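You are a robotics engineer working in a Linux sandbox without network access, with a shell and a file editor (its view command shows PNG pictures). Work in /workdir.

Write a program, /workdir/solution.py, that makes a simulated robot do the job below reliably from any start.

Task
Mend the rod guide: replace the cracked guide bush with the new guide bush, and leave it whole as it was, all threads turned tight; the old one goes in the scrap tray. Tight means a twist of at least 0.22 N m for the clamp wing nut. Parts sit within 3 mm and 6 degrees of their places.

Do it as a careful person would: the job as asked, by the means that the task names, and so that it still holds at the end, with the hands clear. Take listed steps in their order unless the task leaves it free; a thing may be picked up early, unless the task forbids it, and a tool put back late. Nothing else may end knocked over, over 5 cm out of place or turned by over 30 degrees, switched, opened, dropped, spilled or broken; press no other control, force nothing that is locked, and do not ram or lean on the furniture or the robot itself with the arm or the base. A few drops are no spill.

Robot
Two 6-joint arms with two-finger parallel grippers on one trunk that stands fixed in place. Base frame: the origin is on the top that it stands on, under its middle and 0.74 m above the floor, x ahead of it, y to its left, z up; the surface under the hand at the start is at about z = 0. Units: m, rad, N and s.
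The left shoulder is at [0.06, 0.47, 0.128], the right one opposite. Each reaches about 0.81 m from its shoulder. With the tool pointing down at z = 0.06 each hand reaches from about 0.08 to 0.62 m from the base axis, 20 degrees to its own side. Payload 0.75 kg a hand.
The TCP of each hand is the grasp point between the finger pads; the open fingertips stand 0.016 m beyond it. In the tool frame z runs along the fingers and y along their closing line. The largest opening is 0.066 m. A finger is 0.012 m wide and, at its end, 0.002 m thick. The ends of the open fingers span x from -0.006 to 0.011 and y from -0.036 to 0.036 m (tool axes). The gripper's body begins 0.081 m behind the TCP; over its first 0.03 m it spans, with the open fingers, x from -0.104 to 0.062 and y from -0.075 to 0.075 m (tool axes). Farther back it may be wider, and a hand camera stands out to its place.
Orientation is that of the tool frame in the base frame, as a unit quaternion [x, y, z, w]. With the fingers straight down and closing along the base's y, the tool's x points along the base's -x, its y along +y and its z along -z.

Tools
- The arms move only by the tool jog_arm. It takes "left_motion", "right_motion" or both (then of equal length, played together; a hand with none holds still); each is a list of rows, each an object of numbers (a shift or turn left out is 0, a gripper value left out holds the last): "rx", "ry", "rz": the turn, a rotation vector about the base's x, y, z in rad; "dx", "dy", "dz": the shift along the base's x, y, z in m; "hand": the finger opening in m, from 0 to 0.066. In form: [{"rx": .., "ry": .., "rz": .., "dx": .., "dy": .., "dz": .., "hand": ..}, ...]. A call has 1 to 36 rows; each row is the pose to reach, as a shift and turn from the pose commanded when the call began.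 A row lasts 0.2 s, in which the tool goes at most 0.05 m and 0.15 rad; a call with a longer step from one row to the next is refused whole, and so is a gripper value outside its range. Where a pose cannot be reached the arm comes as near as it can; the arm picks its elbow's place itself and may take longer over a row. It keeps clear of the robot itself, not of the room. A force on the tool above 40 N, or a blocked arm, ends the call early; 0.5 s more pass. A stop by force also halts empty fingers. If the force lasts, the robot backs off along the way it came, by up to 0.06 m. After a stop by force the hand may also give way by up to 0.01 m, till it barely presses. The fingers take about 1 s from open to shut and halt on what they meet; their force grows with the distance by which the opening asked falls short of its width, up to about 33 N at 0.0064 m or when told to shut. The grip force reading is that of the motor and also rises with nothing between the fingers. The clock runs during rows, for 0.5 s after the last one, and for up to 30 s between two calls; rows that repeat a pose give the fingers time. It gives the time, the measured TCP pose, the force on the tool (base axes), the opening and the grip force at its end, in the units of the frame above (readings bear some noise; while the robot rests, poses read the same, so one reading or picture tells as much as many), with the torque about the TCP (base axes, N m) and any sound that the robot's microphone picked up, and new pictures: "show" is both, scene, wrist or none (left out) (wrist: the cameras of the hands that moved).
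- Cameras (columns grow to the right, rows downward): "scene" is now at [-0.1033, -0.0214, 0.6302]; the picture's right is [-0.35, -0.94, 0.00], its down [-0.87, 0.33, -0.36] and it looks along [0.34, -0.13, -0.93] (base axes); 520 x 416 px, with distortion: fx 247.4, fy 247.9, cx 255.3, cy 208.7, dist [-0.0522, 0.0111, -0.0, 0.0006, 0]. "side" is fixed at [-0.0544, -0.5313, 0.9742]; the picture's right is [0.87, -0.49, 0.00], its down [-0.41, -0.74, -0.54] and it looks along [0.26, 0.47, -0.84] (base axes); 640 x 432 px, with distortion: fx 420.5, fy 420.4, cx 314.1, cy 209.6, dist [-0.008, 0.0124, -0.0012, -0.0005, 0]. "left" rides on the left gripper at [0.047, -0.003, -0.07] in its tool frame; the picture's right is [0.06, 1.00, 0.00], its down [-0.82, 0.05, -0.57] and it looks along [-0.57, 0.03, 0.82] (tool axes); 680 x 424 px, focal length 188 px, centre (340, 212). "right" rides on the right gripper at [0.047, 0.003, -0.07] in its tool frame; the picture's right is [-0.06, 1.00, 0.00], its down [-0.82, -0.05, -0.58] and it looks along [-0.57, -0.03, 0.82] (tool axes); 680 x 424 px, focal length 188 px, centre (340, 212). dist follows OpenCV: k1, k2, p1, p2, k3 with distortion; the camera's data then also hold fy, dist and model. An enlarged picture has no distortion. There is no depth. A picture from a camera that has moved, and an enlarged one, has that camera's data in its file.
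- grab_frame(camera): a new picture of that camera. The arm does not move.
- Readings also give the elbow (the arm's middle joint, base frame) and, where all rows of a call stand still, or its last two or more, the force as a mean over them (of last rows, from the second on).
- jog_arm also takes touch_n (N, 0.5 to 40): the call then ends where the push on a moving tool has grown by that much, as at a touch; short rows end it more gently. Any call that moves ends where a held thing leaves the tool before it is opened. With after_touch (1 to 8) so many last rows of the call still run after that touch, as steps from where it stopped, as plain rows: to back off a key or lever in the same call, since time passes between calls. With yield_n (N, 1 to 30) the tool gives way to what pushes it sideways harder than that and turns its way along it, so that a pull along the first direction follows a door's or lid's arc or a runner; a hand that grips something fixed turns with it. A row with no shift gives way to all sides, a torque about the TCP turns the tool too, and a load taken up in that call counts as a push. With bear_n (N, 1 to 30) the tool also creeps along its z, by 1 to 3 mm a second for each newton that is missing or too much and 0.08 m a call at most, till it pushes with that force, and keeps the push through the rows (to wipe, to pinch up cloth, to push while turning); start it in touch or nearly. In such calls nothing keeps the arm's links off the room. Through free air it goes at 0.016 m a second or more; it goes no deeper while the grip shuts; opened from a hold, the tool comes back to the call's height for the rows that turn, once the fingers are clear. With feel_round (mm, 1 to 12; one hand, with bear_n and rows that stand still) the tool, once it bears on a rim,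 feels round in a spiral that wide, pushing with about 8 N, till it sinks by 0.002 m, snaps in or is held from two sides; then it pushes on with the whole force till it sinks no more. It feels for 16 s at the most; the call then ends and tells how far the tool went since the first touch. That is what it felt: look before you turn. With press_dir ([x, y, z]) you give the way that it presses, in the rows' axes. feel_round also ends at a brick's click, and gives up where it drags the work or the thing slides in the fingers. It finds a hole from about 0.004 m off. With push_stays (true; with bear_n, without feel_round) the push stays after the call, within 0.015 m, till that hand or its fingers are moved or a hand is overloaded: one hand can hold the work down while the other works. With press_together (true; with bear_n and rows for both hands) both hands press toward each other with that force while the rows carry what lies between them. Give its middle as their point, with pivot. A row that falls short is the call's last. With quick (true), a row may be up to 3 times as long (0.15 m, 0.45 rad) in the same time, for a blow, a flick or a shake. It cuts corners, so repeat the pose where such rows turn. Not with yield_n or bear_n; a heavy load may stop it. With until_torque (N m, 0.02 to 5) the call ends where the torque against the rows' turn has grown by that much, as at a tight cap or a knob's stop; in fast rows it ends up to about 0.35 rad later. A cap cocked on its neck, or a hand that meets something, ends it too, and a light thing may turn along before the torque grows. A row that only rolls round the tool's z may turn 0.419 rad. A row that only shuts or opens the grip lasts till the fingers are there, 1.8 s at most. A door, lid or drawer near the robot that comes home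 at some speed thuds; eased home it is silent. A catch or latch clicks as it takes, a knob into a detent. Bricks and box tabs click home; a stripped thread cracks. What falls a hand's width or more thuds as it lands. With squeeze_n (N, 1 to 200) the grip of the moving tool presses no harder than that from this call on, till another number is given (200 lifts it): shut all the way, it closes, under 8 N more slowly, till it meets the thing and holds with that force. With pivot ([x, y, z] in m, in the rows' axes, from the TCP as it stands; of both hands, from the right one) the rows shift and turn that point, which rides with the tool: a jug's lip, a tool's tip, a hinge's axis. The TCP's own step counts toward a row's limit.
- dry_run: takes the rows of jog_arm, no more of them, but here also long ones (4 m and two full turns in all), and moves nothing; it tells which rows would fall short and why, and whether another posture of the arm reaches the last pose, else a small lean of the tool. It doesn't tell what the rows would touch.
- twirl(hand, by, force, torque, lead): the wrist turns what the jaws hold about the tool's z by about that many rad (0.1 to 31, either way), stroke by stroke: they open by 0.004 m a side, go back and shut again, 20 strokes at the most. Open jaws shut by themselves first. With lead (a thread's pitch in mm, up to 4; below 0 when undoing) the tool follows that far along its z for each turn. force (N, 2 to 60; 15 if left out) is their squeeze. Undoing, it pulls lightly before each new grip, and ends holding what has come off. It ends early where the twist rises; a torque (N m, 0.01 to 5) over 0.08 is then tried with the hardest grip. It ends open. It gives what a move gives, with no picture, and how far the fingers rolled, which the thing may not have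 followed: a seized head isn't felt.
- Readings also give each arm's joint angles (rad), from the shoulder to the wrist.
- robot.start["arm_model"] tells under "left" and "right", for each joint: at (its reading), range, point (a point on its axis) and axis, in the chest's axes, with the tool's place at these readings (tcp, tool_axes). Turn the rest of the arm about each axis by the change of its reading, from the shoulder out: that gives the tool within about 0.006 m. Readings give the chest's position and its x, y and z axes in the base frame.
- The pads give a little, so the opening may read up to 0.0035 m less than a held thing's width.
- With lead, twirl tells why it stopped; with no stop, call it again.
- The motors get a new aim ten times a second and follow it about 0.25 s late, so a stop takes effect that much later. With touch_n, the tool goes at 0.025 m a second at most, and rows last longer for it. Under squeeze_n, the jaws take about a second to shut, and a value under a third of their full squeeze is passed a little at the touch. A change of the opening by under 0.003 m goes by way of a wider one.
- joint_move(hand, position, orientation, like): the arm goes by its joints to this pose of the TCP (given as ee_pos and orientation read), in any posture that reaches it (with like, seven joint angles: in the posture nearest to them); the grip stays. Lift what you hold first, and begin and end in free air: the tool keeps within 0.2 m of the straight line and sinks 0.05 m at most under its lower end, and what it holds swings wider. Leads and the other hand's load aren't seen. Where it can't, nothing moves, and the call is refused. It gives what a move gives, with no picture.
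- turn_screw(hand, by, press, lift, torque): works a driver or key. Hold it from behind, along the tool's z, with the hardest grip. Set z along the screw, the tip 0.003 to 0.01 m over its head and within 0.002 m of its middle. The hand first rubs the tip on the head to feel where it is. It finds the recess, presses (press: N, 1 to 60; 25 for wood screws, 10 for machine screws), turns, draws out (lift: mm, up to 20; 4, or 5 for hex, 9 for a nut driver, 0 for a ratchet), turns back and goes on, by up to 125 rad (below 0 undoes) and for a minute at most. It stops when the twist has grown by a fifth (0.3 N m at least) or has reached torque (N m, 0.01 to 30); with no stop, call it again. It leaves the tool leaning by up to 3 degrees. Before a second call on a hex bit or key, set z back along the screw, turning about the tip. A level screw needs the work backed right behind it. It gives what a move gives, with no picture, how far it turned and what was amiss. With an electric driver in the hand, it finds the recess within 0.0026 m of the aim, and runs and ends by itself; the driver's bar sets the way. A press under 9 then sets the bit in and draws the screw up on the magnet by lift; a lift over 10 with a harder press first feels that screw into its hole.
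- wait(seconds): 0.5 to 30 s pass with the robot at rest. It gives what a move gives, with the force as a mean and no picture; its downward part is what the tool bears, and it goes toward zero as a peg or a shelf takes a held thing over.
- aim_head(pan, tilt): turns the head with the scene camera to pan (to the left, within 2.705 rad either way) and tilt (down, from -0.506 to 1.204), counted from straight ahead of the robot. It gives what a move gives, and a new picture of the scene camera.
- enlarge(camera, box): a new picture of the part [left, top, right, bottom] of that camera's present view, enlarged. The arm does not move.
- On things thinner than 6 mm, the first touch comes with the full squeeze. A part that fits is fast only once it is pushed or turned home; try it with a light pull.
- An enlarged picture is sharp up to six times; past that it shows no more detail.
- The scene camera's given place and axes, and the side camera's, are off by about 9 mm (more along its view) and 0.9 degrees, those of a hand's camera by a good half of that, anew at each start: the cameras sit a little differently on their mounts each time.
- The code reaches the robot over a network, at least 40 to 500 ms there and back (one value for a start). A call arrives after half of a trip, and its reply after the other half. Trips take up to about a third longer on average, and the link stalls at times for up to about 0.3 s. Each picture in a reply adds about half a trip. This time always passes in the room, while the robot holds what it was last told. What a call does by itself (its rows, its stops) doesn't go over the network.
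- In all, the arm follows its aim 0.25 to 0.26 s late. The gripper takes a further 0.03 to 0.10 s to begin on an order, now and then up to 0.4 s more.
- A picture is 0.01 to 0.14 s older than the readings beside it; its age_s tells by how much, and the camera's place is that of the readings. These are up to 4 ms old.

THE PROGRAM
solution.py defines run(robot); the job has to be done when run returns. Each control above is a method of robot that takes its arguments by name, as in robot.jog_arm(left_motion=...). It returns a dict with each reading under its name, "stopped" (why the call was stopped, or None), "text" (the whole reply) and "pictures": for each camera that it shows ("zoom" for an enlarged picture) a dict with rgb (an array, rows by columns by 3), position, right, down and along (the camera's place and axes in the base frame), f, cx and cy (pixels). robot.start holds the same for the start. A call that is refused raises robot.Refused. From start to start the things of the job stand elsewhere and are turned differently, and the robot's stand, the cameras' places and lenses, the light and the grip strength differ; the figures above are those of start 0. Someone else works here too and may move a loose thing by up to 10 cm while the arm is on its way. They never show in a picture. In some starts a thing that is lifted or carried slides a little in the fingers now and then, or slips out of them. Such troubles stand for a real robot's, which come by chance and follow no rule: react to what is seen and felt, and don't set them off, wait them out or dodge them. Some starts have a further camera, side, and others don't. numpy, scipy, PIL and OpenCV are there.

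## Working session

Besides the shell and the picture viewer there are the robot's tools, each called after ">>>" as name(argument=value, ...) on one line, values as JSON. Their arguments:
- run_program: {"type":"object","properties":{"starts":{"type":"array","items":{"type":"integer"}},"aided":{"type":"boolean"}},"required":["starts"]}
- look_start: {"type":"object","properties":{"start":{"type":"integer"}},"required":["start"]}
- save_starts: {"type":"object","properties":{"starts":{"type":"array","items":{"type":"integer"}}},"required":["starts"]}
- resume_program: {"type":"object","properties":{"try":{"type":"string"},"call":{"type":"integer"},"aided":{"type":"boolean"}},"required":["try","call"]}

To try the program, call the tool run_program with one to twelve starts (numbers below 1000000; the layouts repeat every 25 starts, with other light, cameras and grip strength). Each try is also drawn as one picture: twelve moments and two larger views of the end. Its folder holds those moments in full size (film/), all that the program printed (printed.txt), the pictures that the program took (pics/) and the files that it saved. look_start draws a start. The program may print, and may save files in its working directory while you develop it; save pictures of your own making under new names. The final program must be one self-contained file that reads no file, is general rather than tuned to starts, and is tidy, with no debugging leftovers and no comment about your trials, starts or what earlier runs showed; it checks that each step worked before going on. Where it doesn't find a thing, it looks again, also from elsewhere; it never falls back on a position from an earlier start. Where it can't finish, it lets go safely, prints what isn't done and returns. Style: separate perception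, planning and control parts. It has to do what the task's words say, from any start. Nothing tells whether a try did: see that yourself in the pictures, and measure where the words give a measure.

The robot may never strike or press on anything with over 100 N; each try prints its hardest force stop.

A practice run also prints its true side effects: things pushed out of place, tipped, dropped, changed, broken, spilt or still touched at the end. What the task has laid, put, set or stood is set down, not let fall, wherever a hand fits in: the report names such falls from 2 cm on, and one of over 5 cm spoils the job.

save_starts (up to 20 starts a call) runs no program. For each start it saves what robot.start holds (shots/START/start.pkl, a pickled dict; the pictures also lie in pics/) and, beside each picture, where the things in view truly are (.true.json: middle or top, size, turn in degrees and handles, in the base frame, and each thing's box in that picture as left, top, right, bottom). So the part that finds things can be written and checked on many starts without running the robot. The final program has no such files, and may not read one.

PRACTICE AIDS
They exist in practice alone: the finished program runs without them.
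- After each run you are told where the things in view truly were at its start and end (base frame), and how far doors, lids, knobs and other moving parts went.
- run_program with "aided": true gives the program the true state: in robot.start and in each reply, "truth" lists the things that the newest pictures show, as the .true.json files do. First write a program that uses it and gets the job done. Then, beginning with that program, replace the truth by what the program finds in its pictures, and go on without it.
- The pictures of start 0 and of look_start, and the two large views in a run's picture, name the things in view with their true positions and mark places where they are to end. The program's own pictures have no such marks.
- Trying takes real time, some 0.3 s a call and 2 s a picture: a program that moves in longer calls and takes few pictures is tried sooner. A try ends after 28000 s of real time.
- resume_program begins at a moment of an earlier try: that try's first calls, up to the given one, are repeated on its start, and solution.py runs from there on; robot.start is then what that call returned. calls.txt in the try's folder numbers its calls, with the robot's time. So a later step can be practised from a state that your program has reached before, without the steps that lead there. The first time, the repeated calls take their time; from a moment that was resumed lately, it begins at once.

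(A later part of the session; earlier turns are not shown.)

View /workdir/tmp/z213.png

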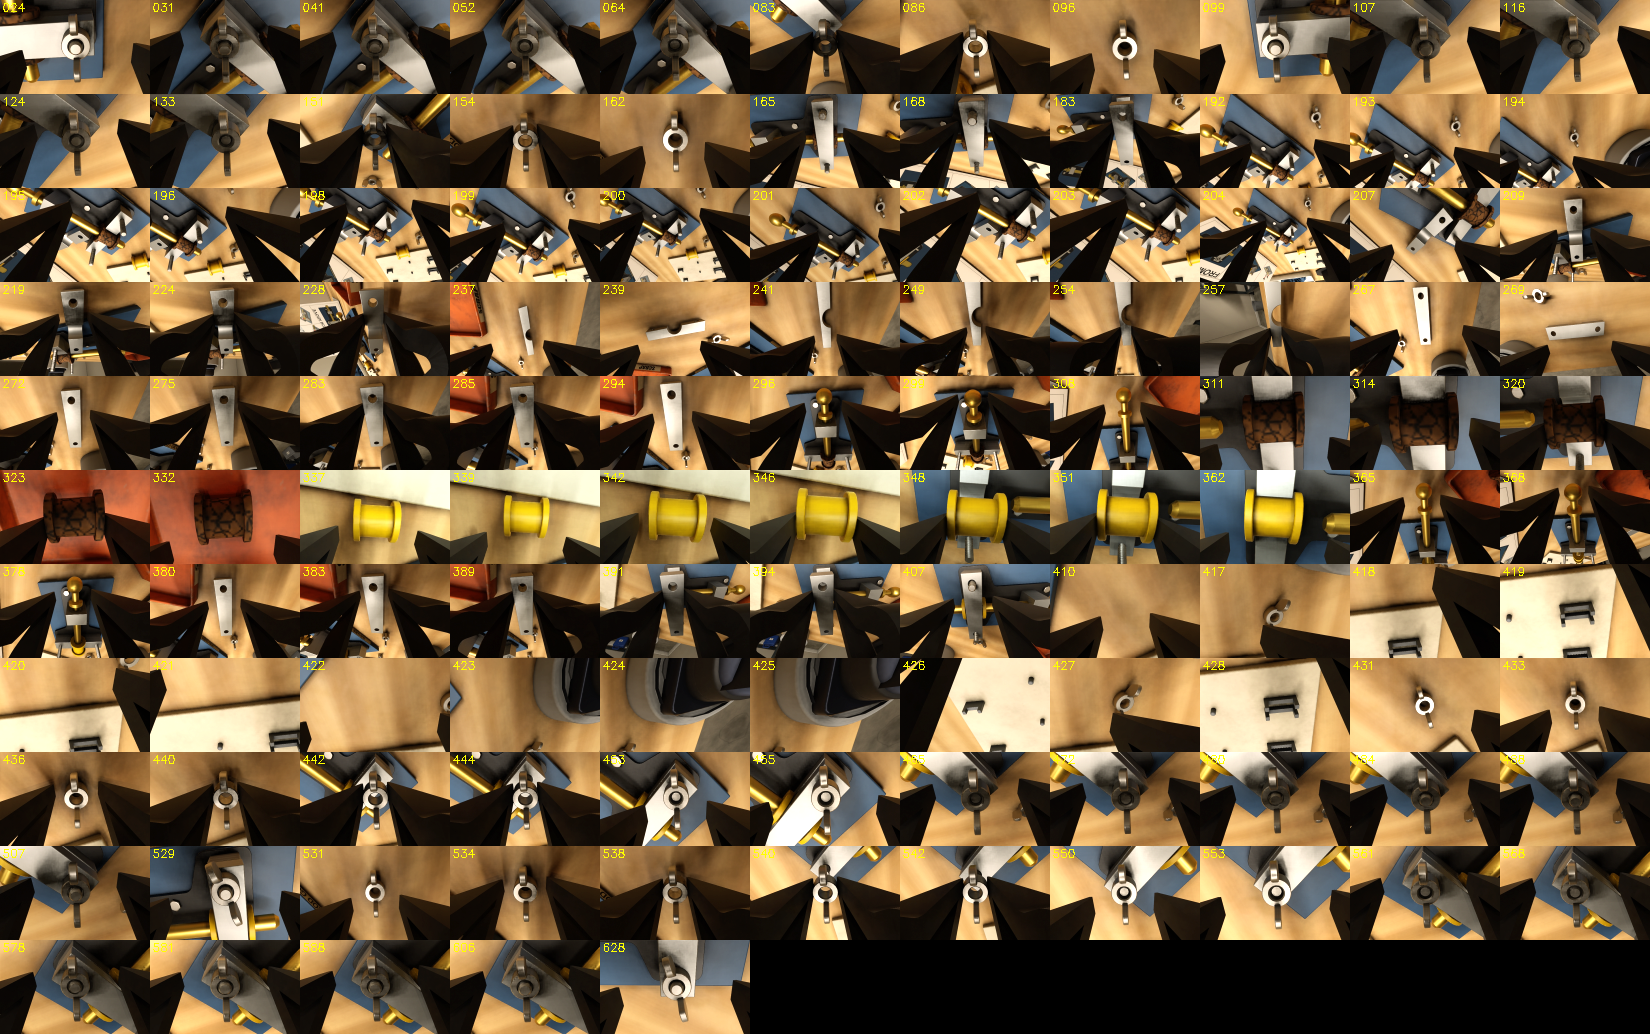

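View /workdir/tmp/z219.png

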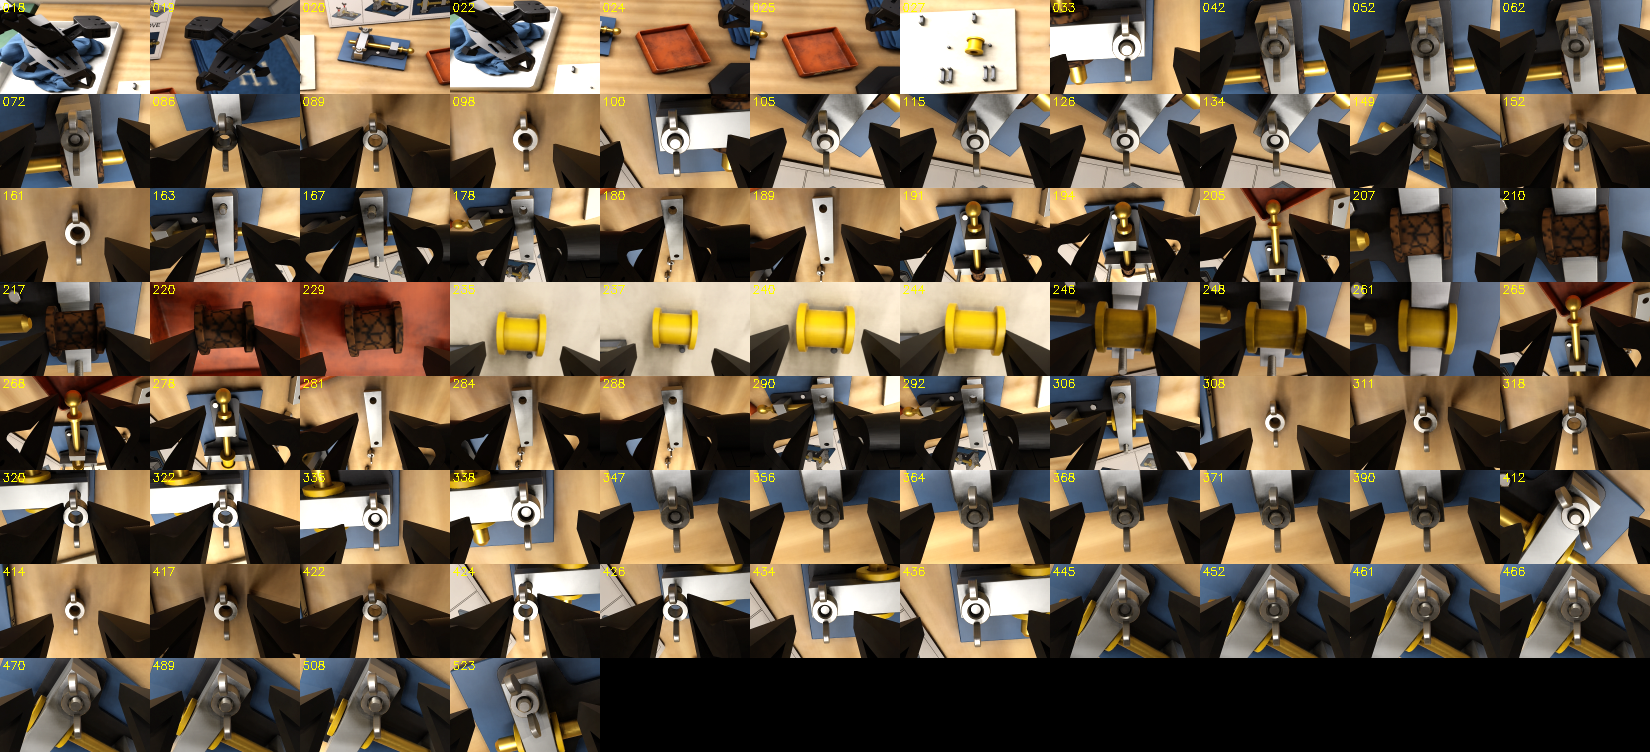

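View /workdir/tmp/z223.png

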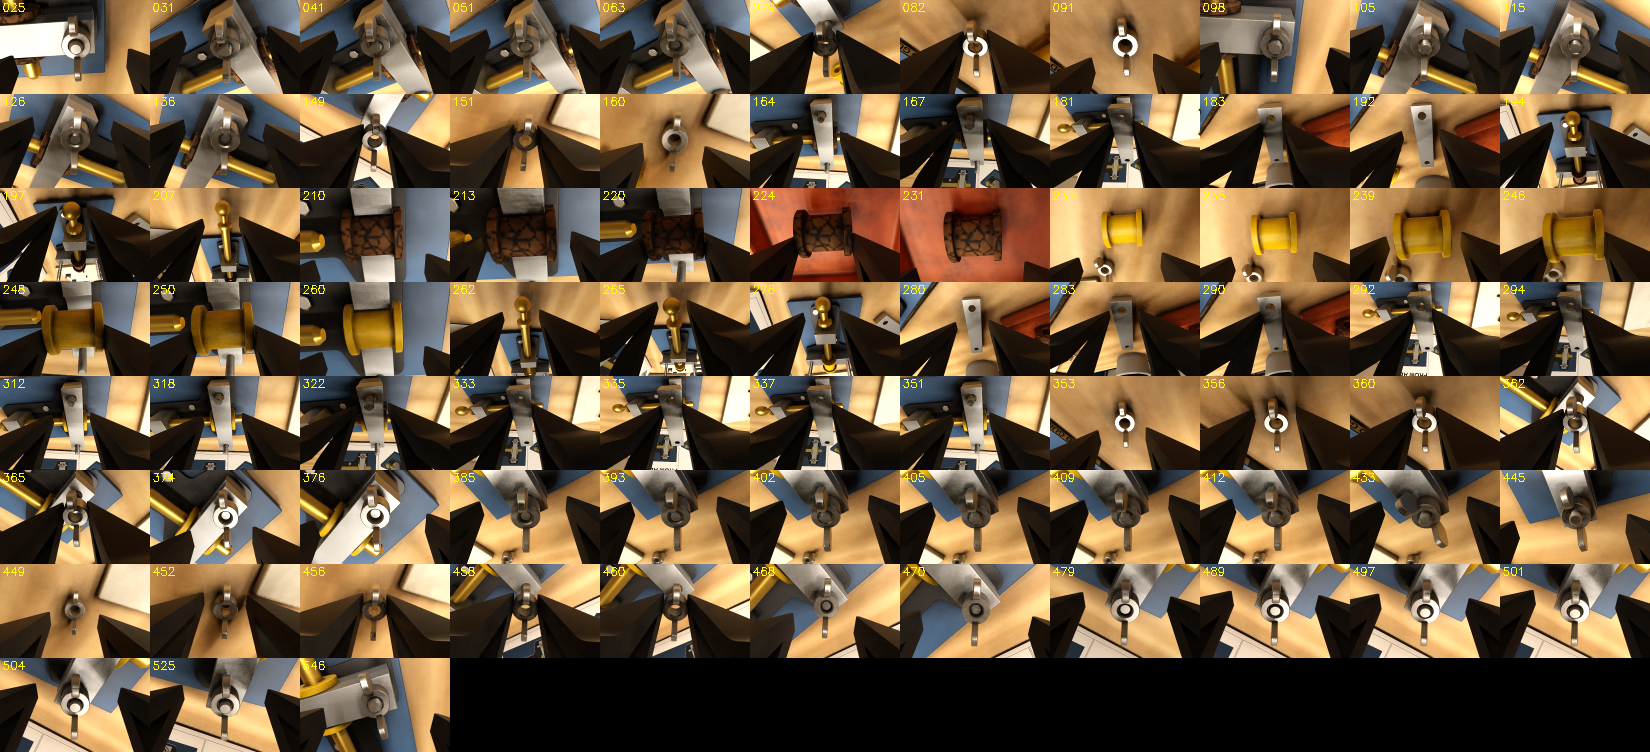

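View /workdir/tmp/z210.png

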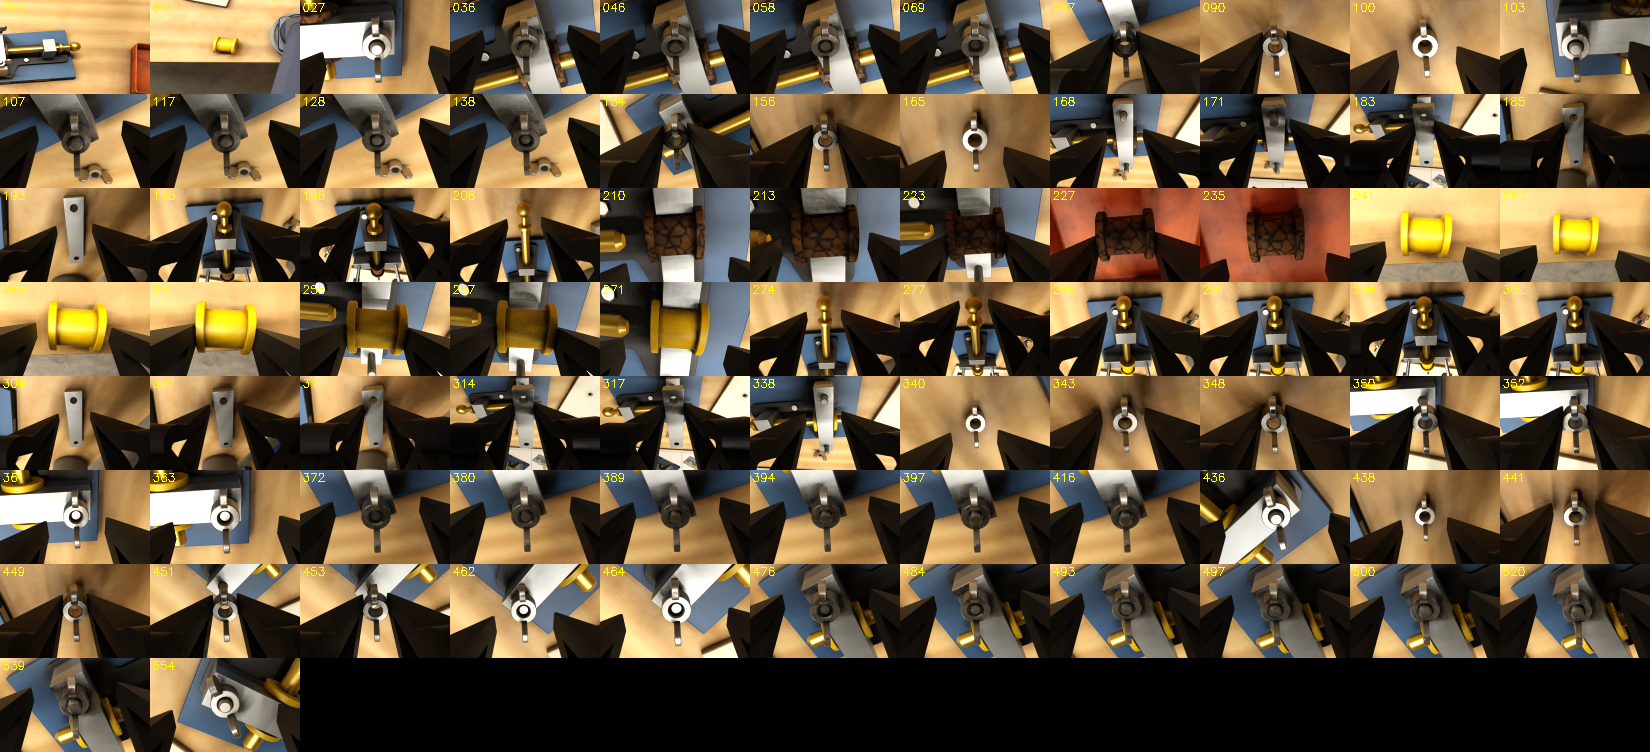

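```bash
cd /workdir && python3 - <<'EOF'
import cv2,numpy as np
for name,ss in (('a',(224,234)),('b',(212,218)),('c',(201,202)),('d',(216,222))):
    ims=[cv2.imread(f'tmp/z{s}.png') for s in ss]
    cv2.imwrite(f'tmp/zz{name}.png',np.vstack([ims[0],np.full((12,ims[0].shape[1],3),255,np.uint8),ims[1]]))
EOF
```

```text
(no output)
```

View /workdir/tmp/zza.png

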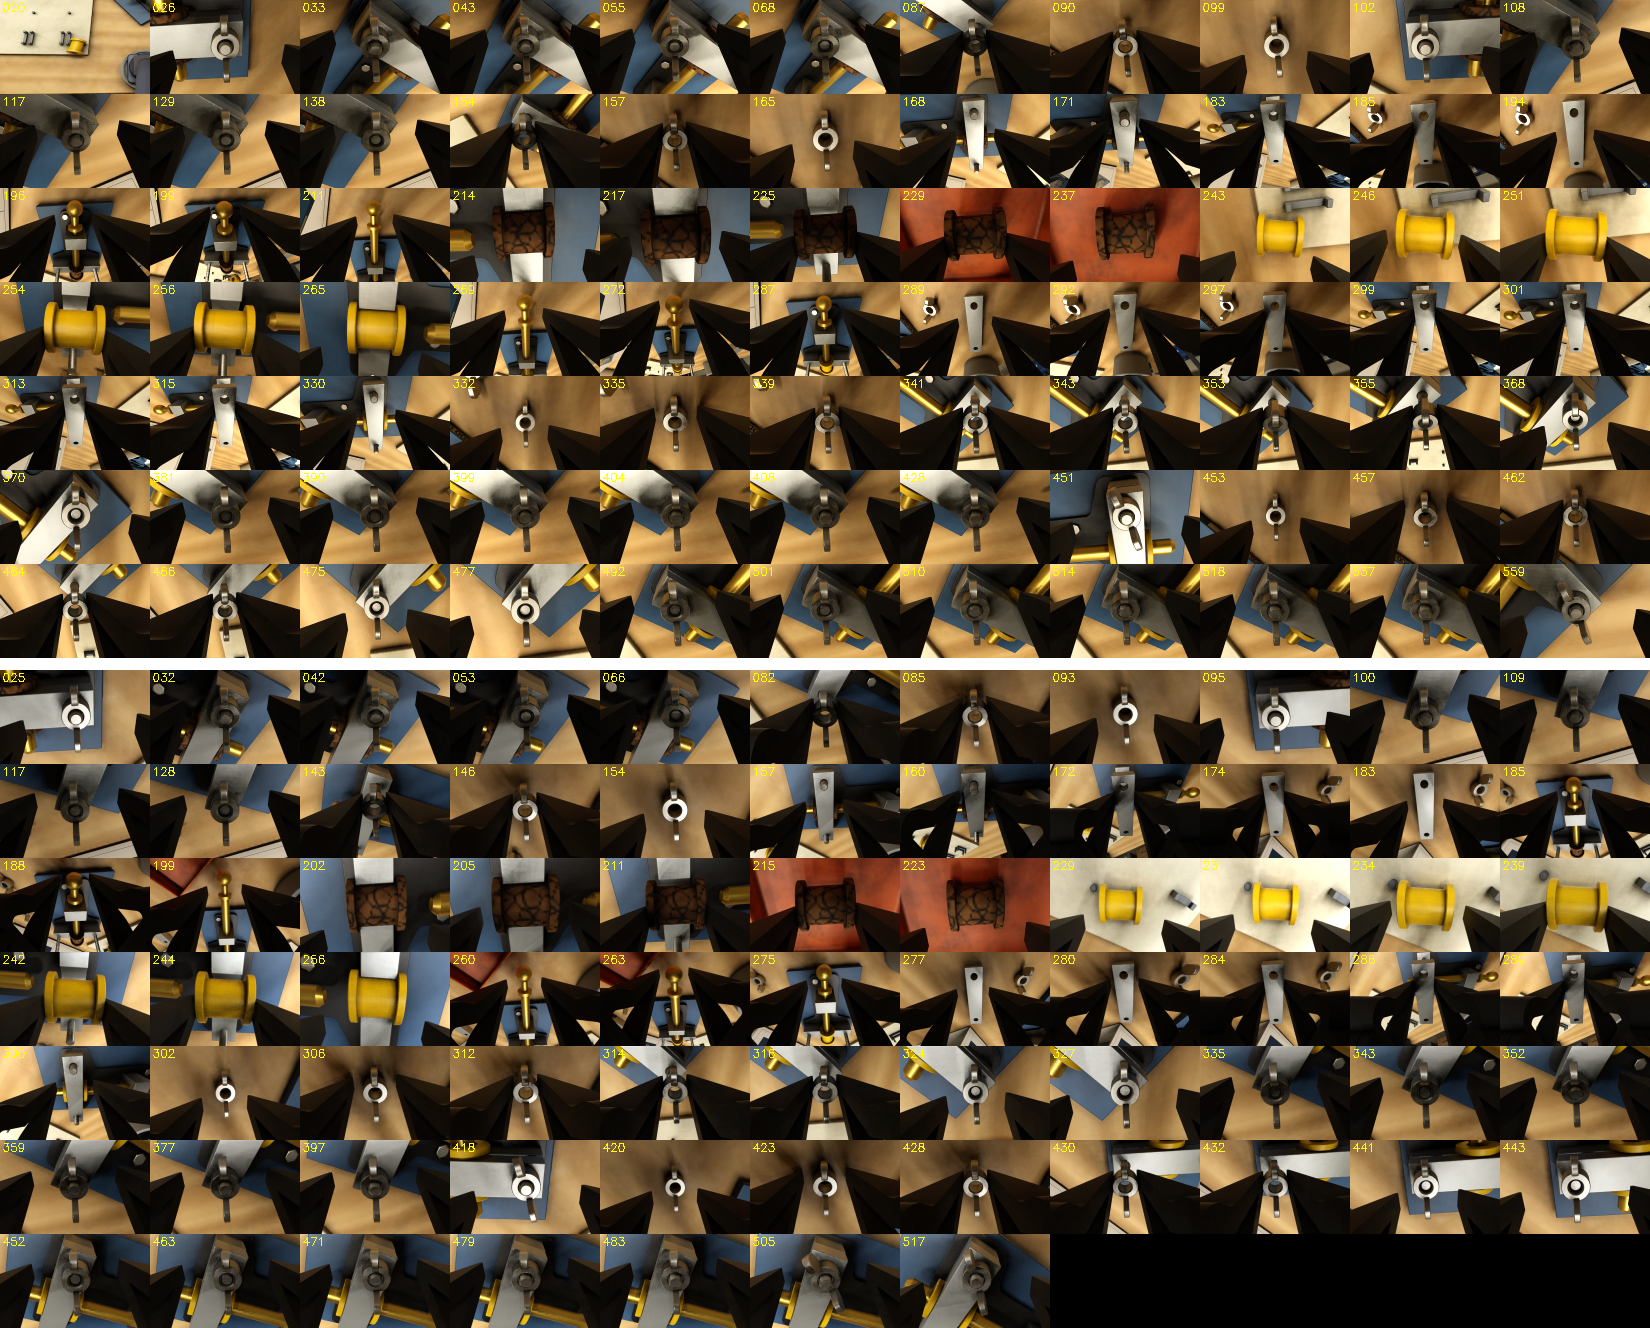

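View /workdir/tmp/zzb.png

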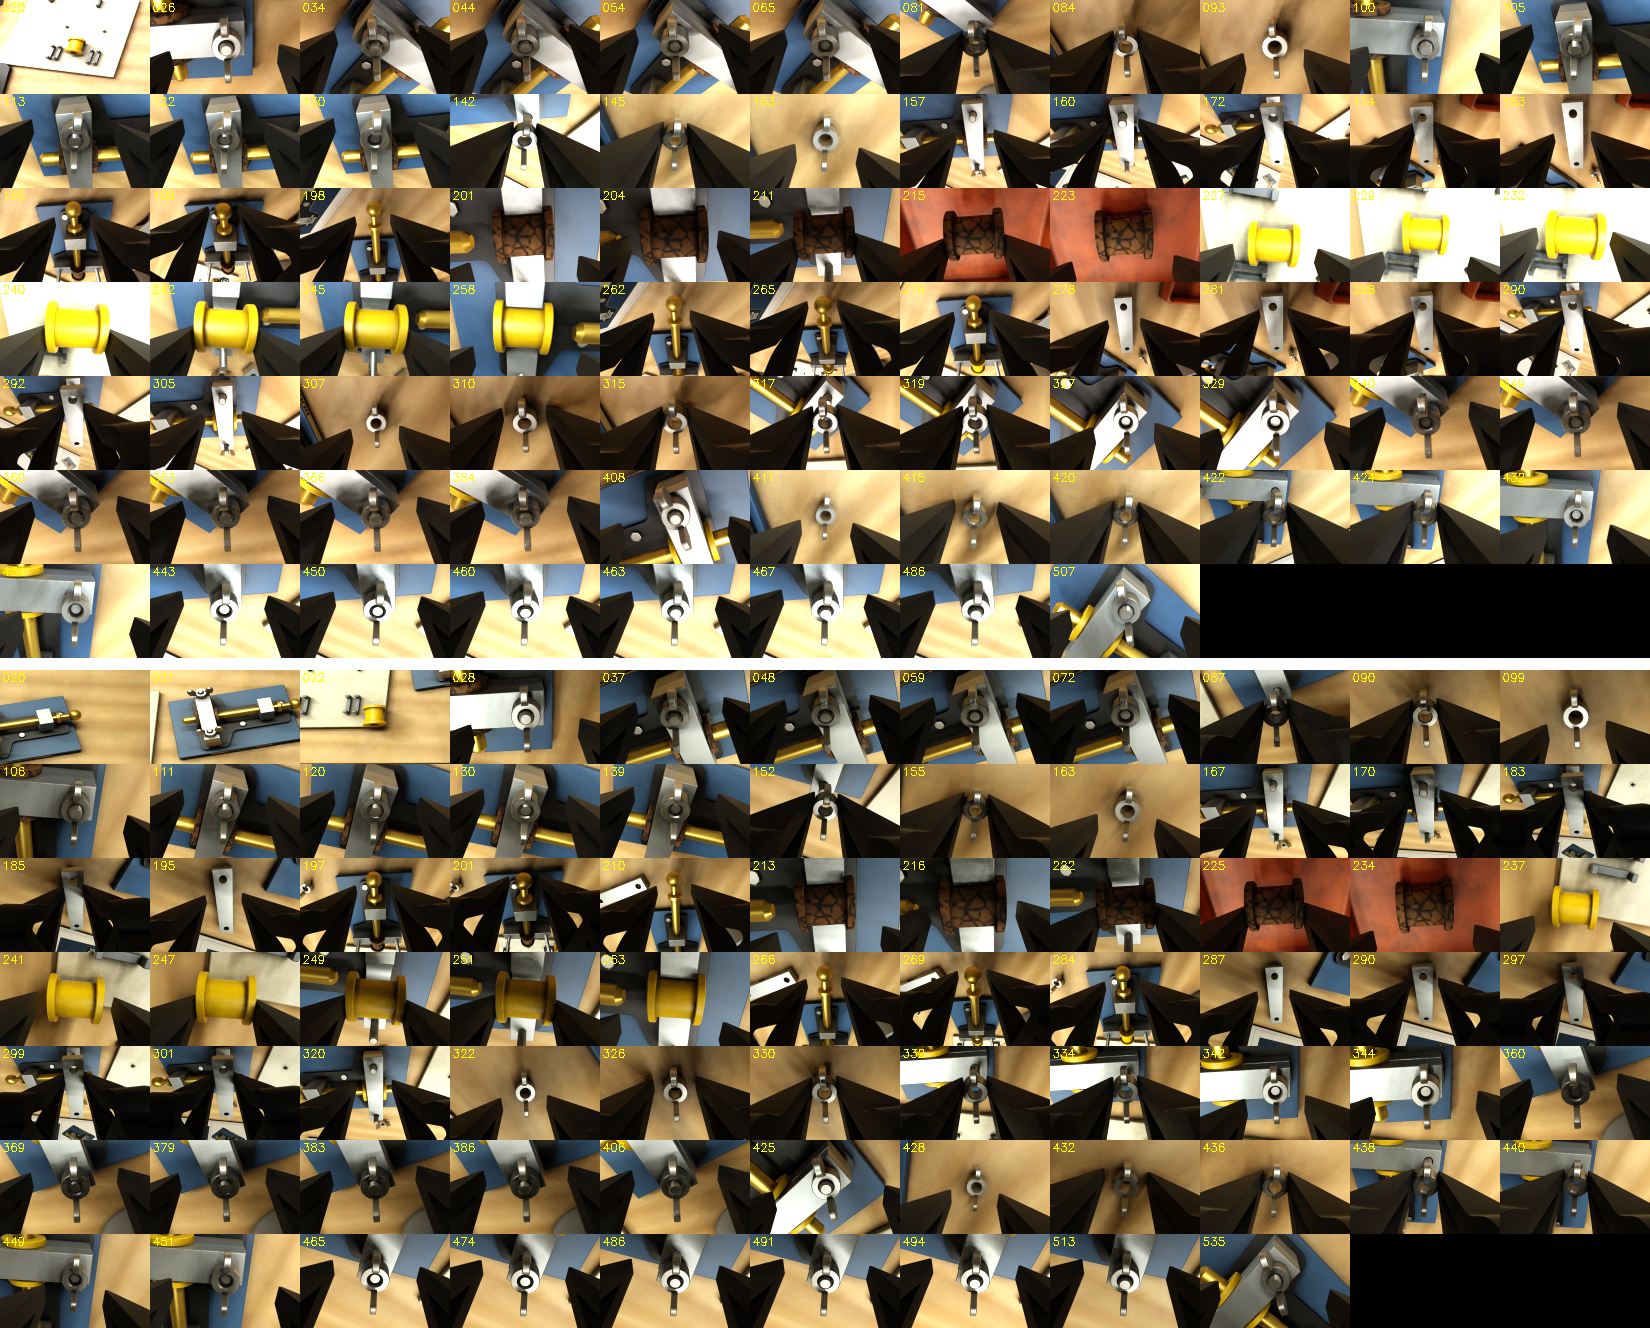

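View /workdir/tmp/zzc.png

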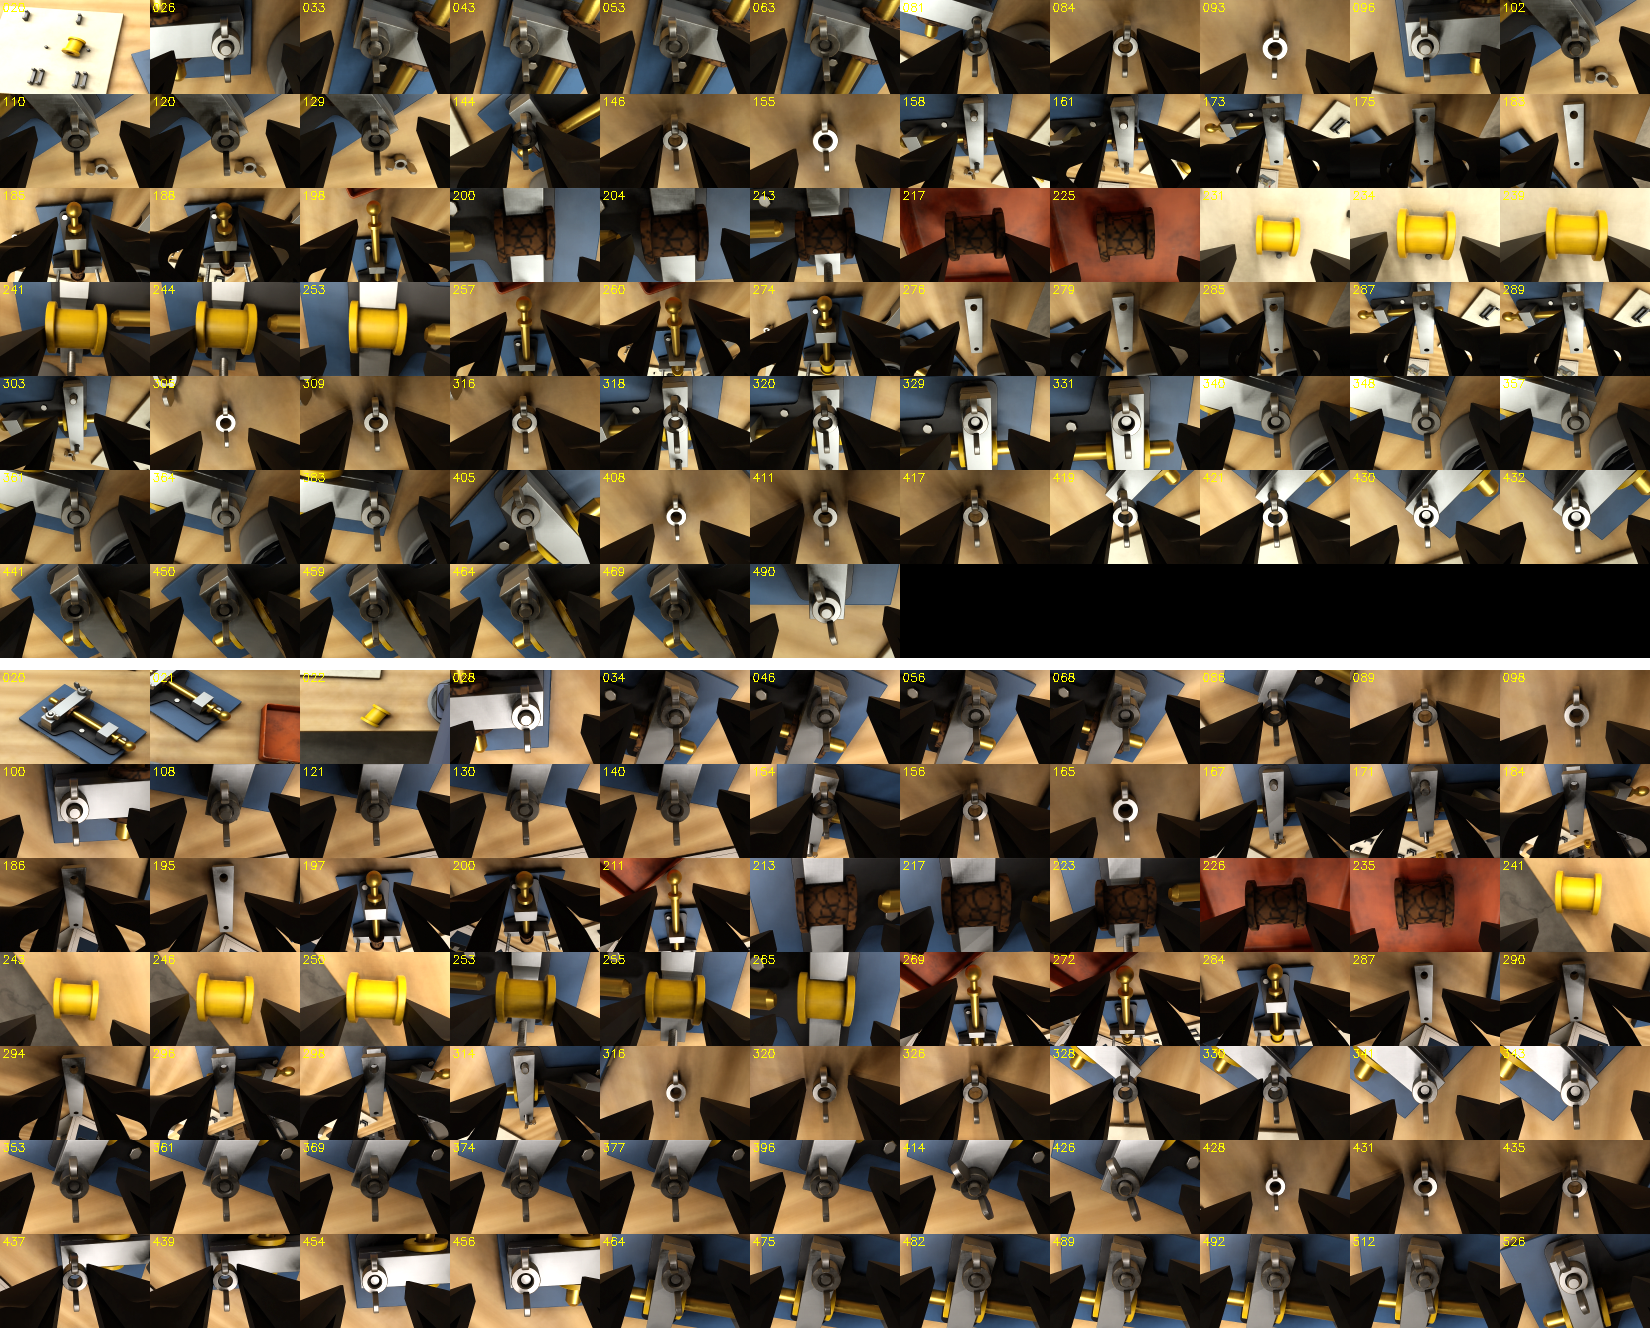

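View /workdir/tmp/zzd.png

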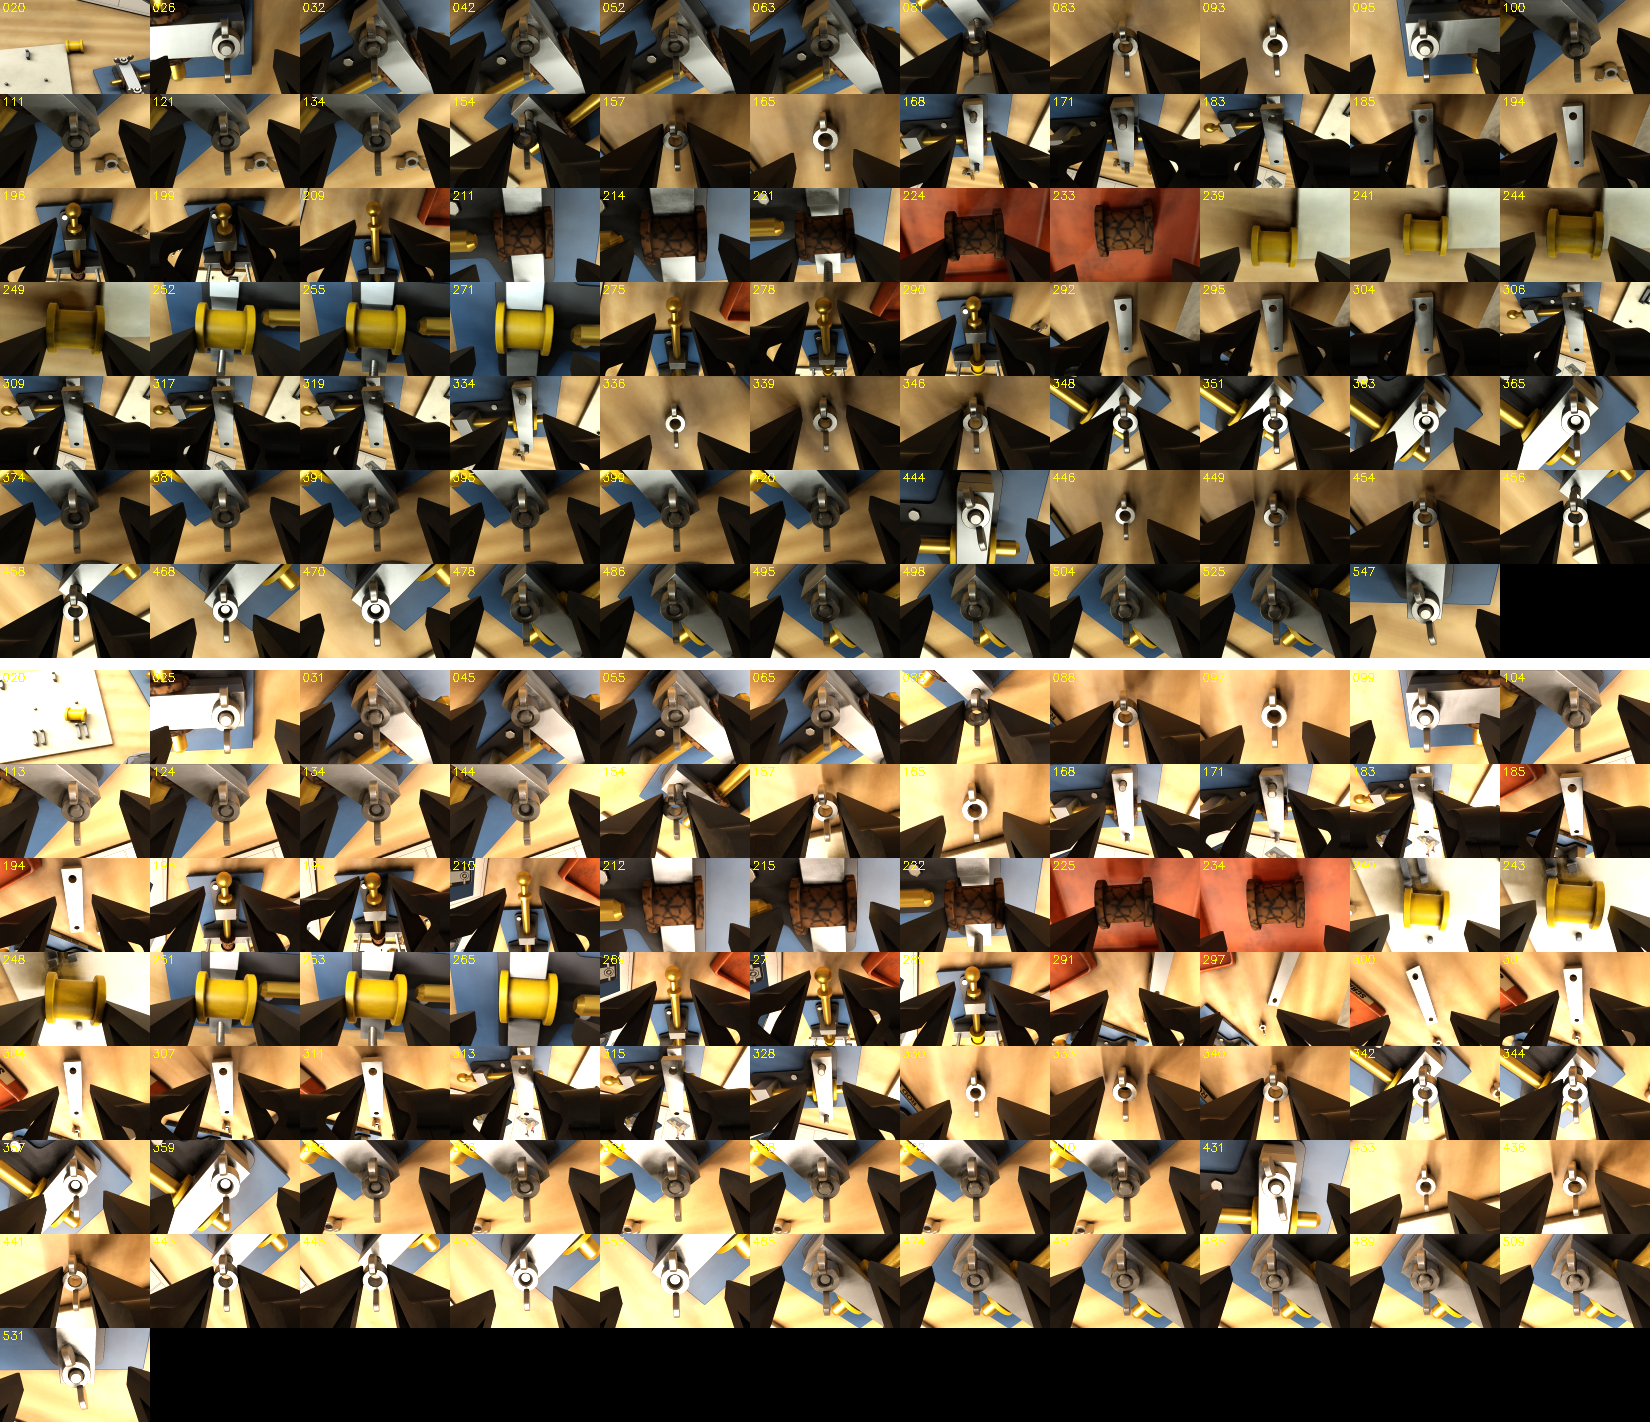

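```bash
cd /workdir && cmp solution.py tmp/final_035.py && echo same && python3 -m py_compile solution.py && echo compiles && wc -l solution.py && grep -nE "open\(|pickle|truth|imwrite|imread|np\.(load|save)" solution.py | head
```

```text
same
compiles
2354 solution.py
```

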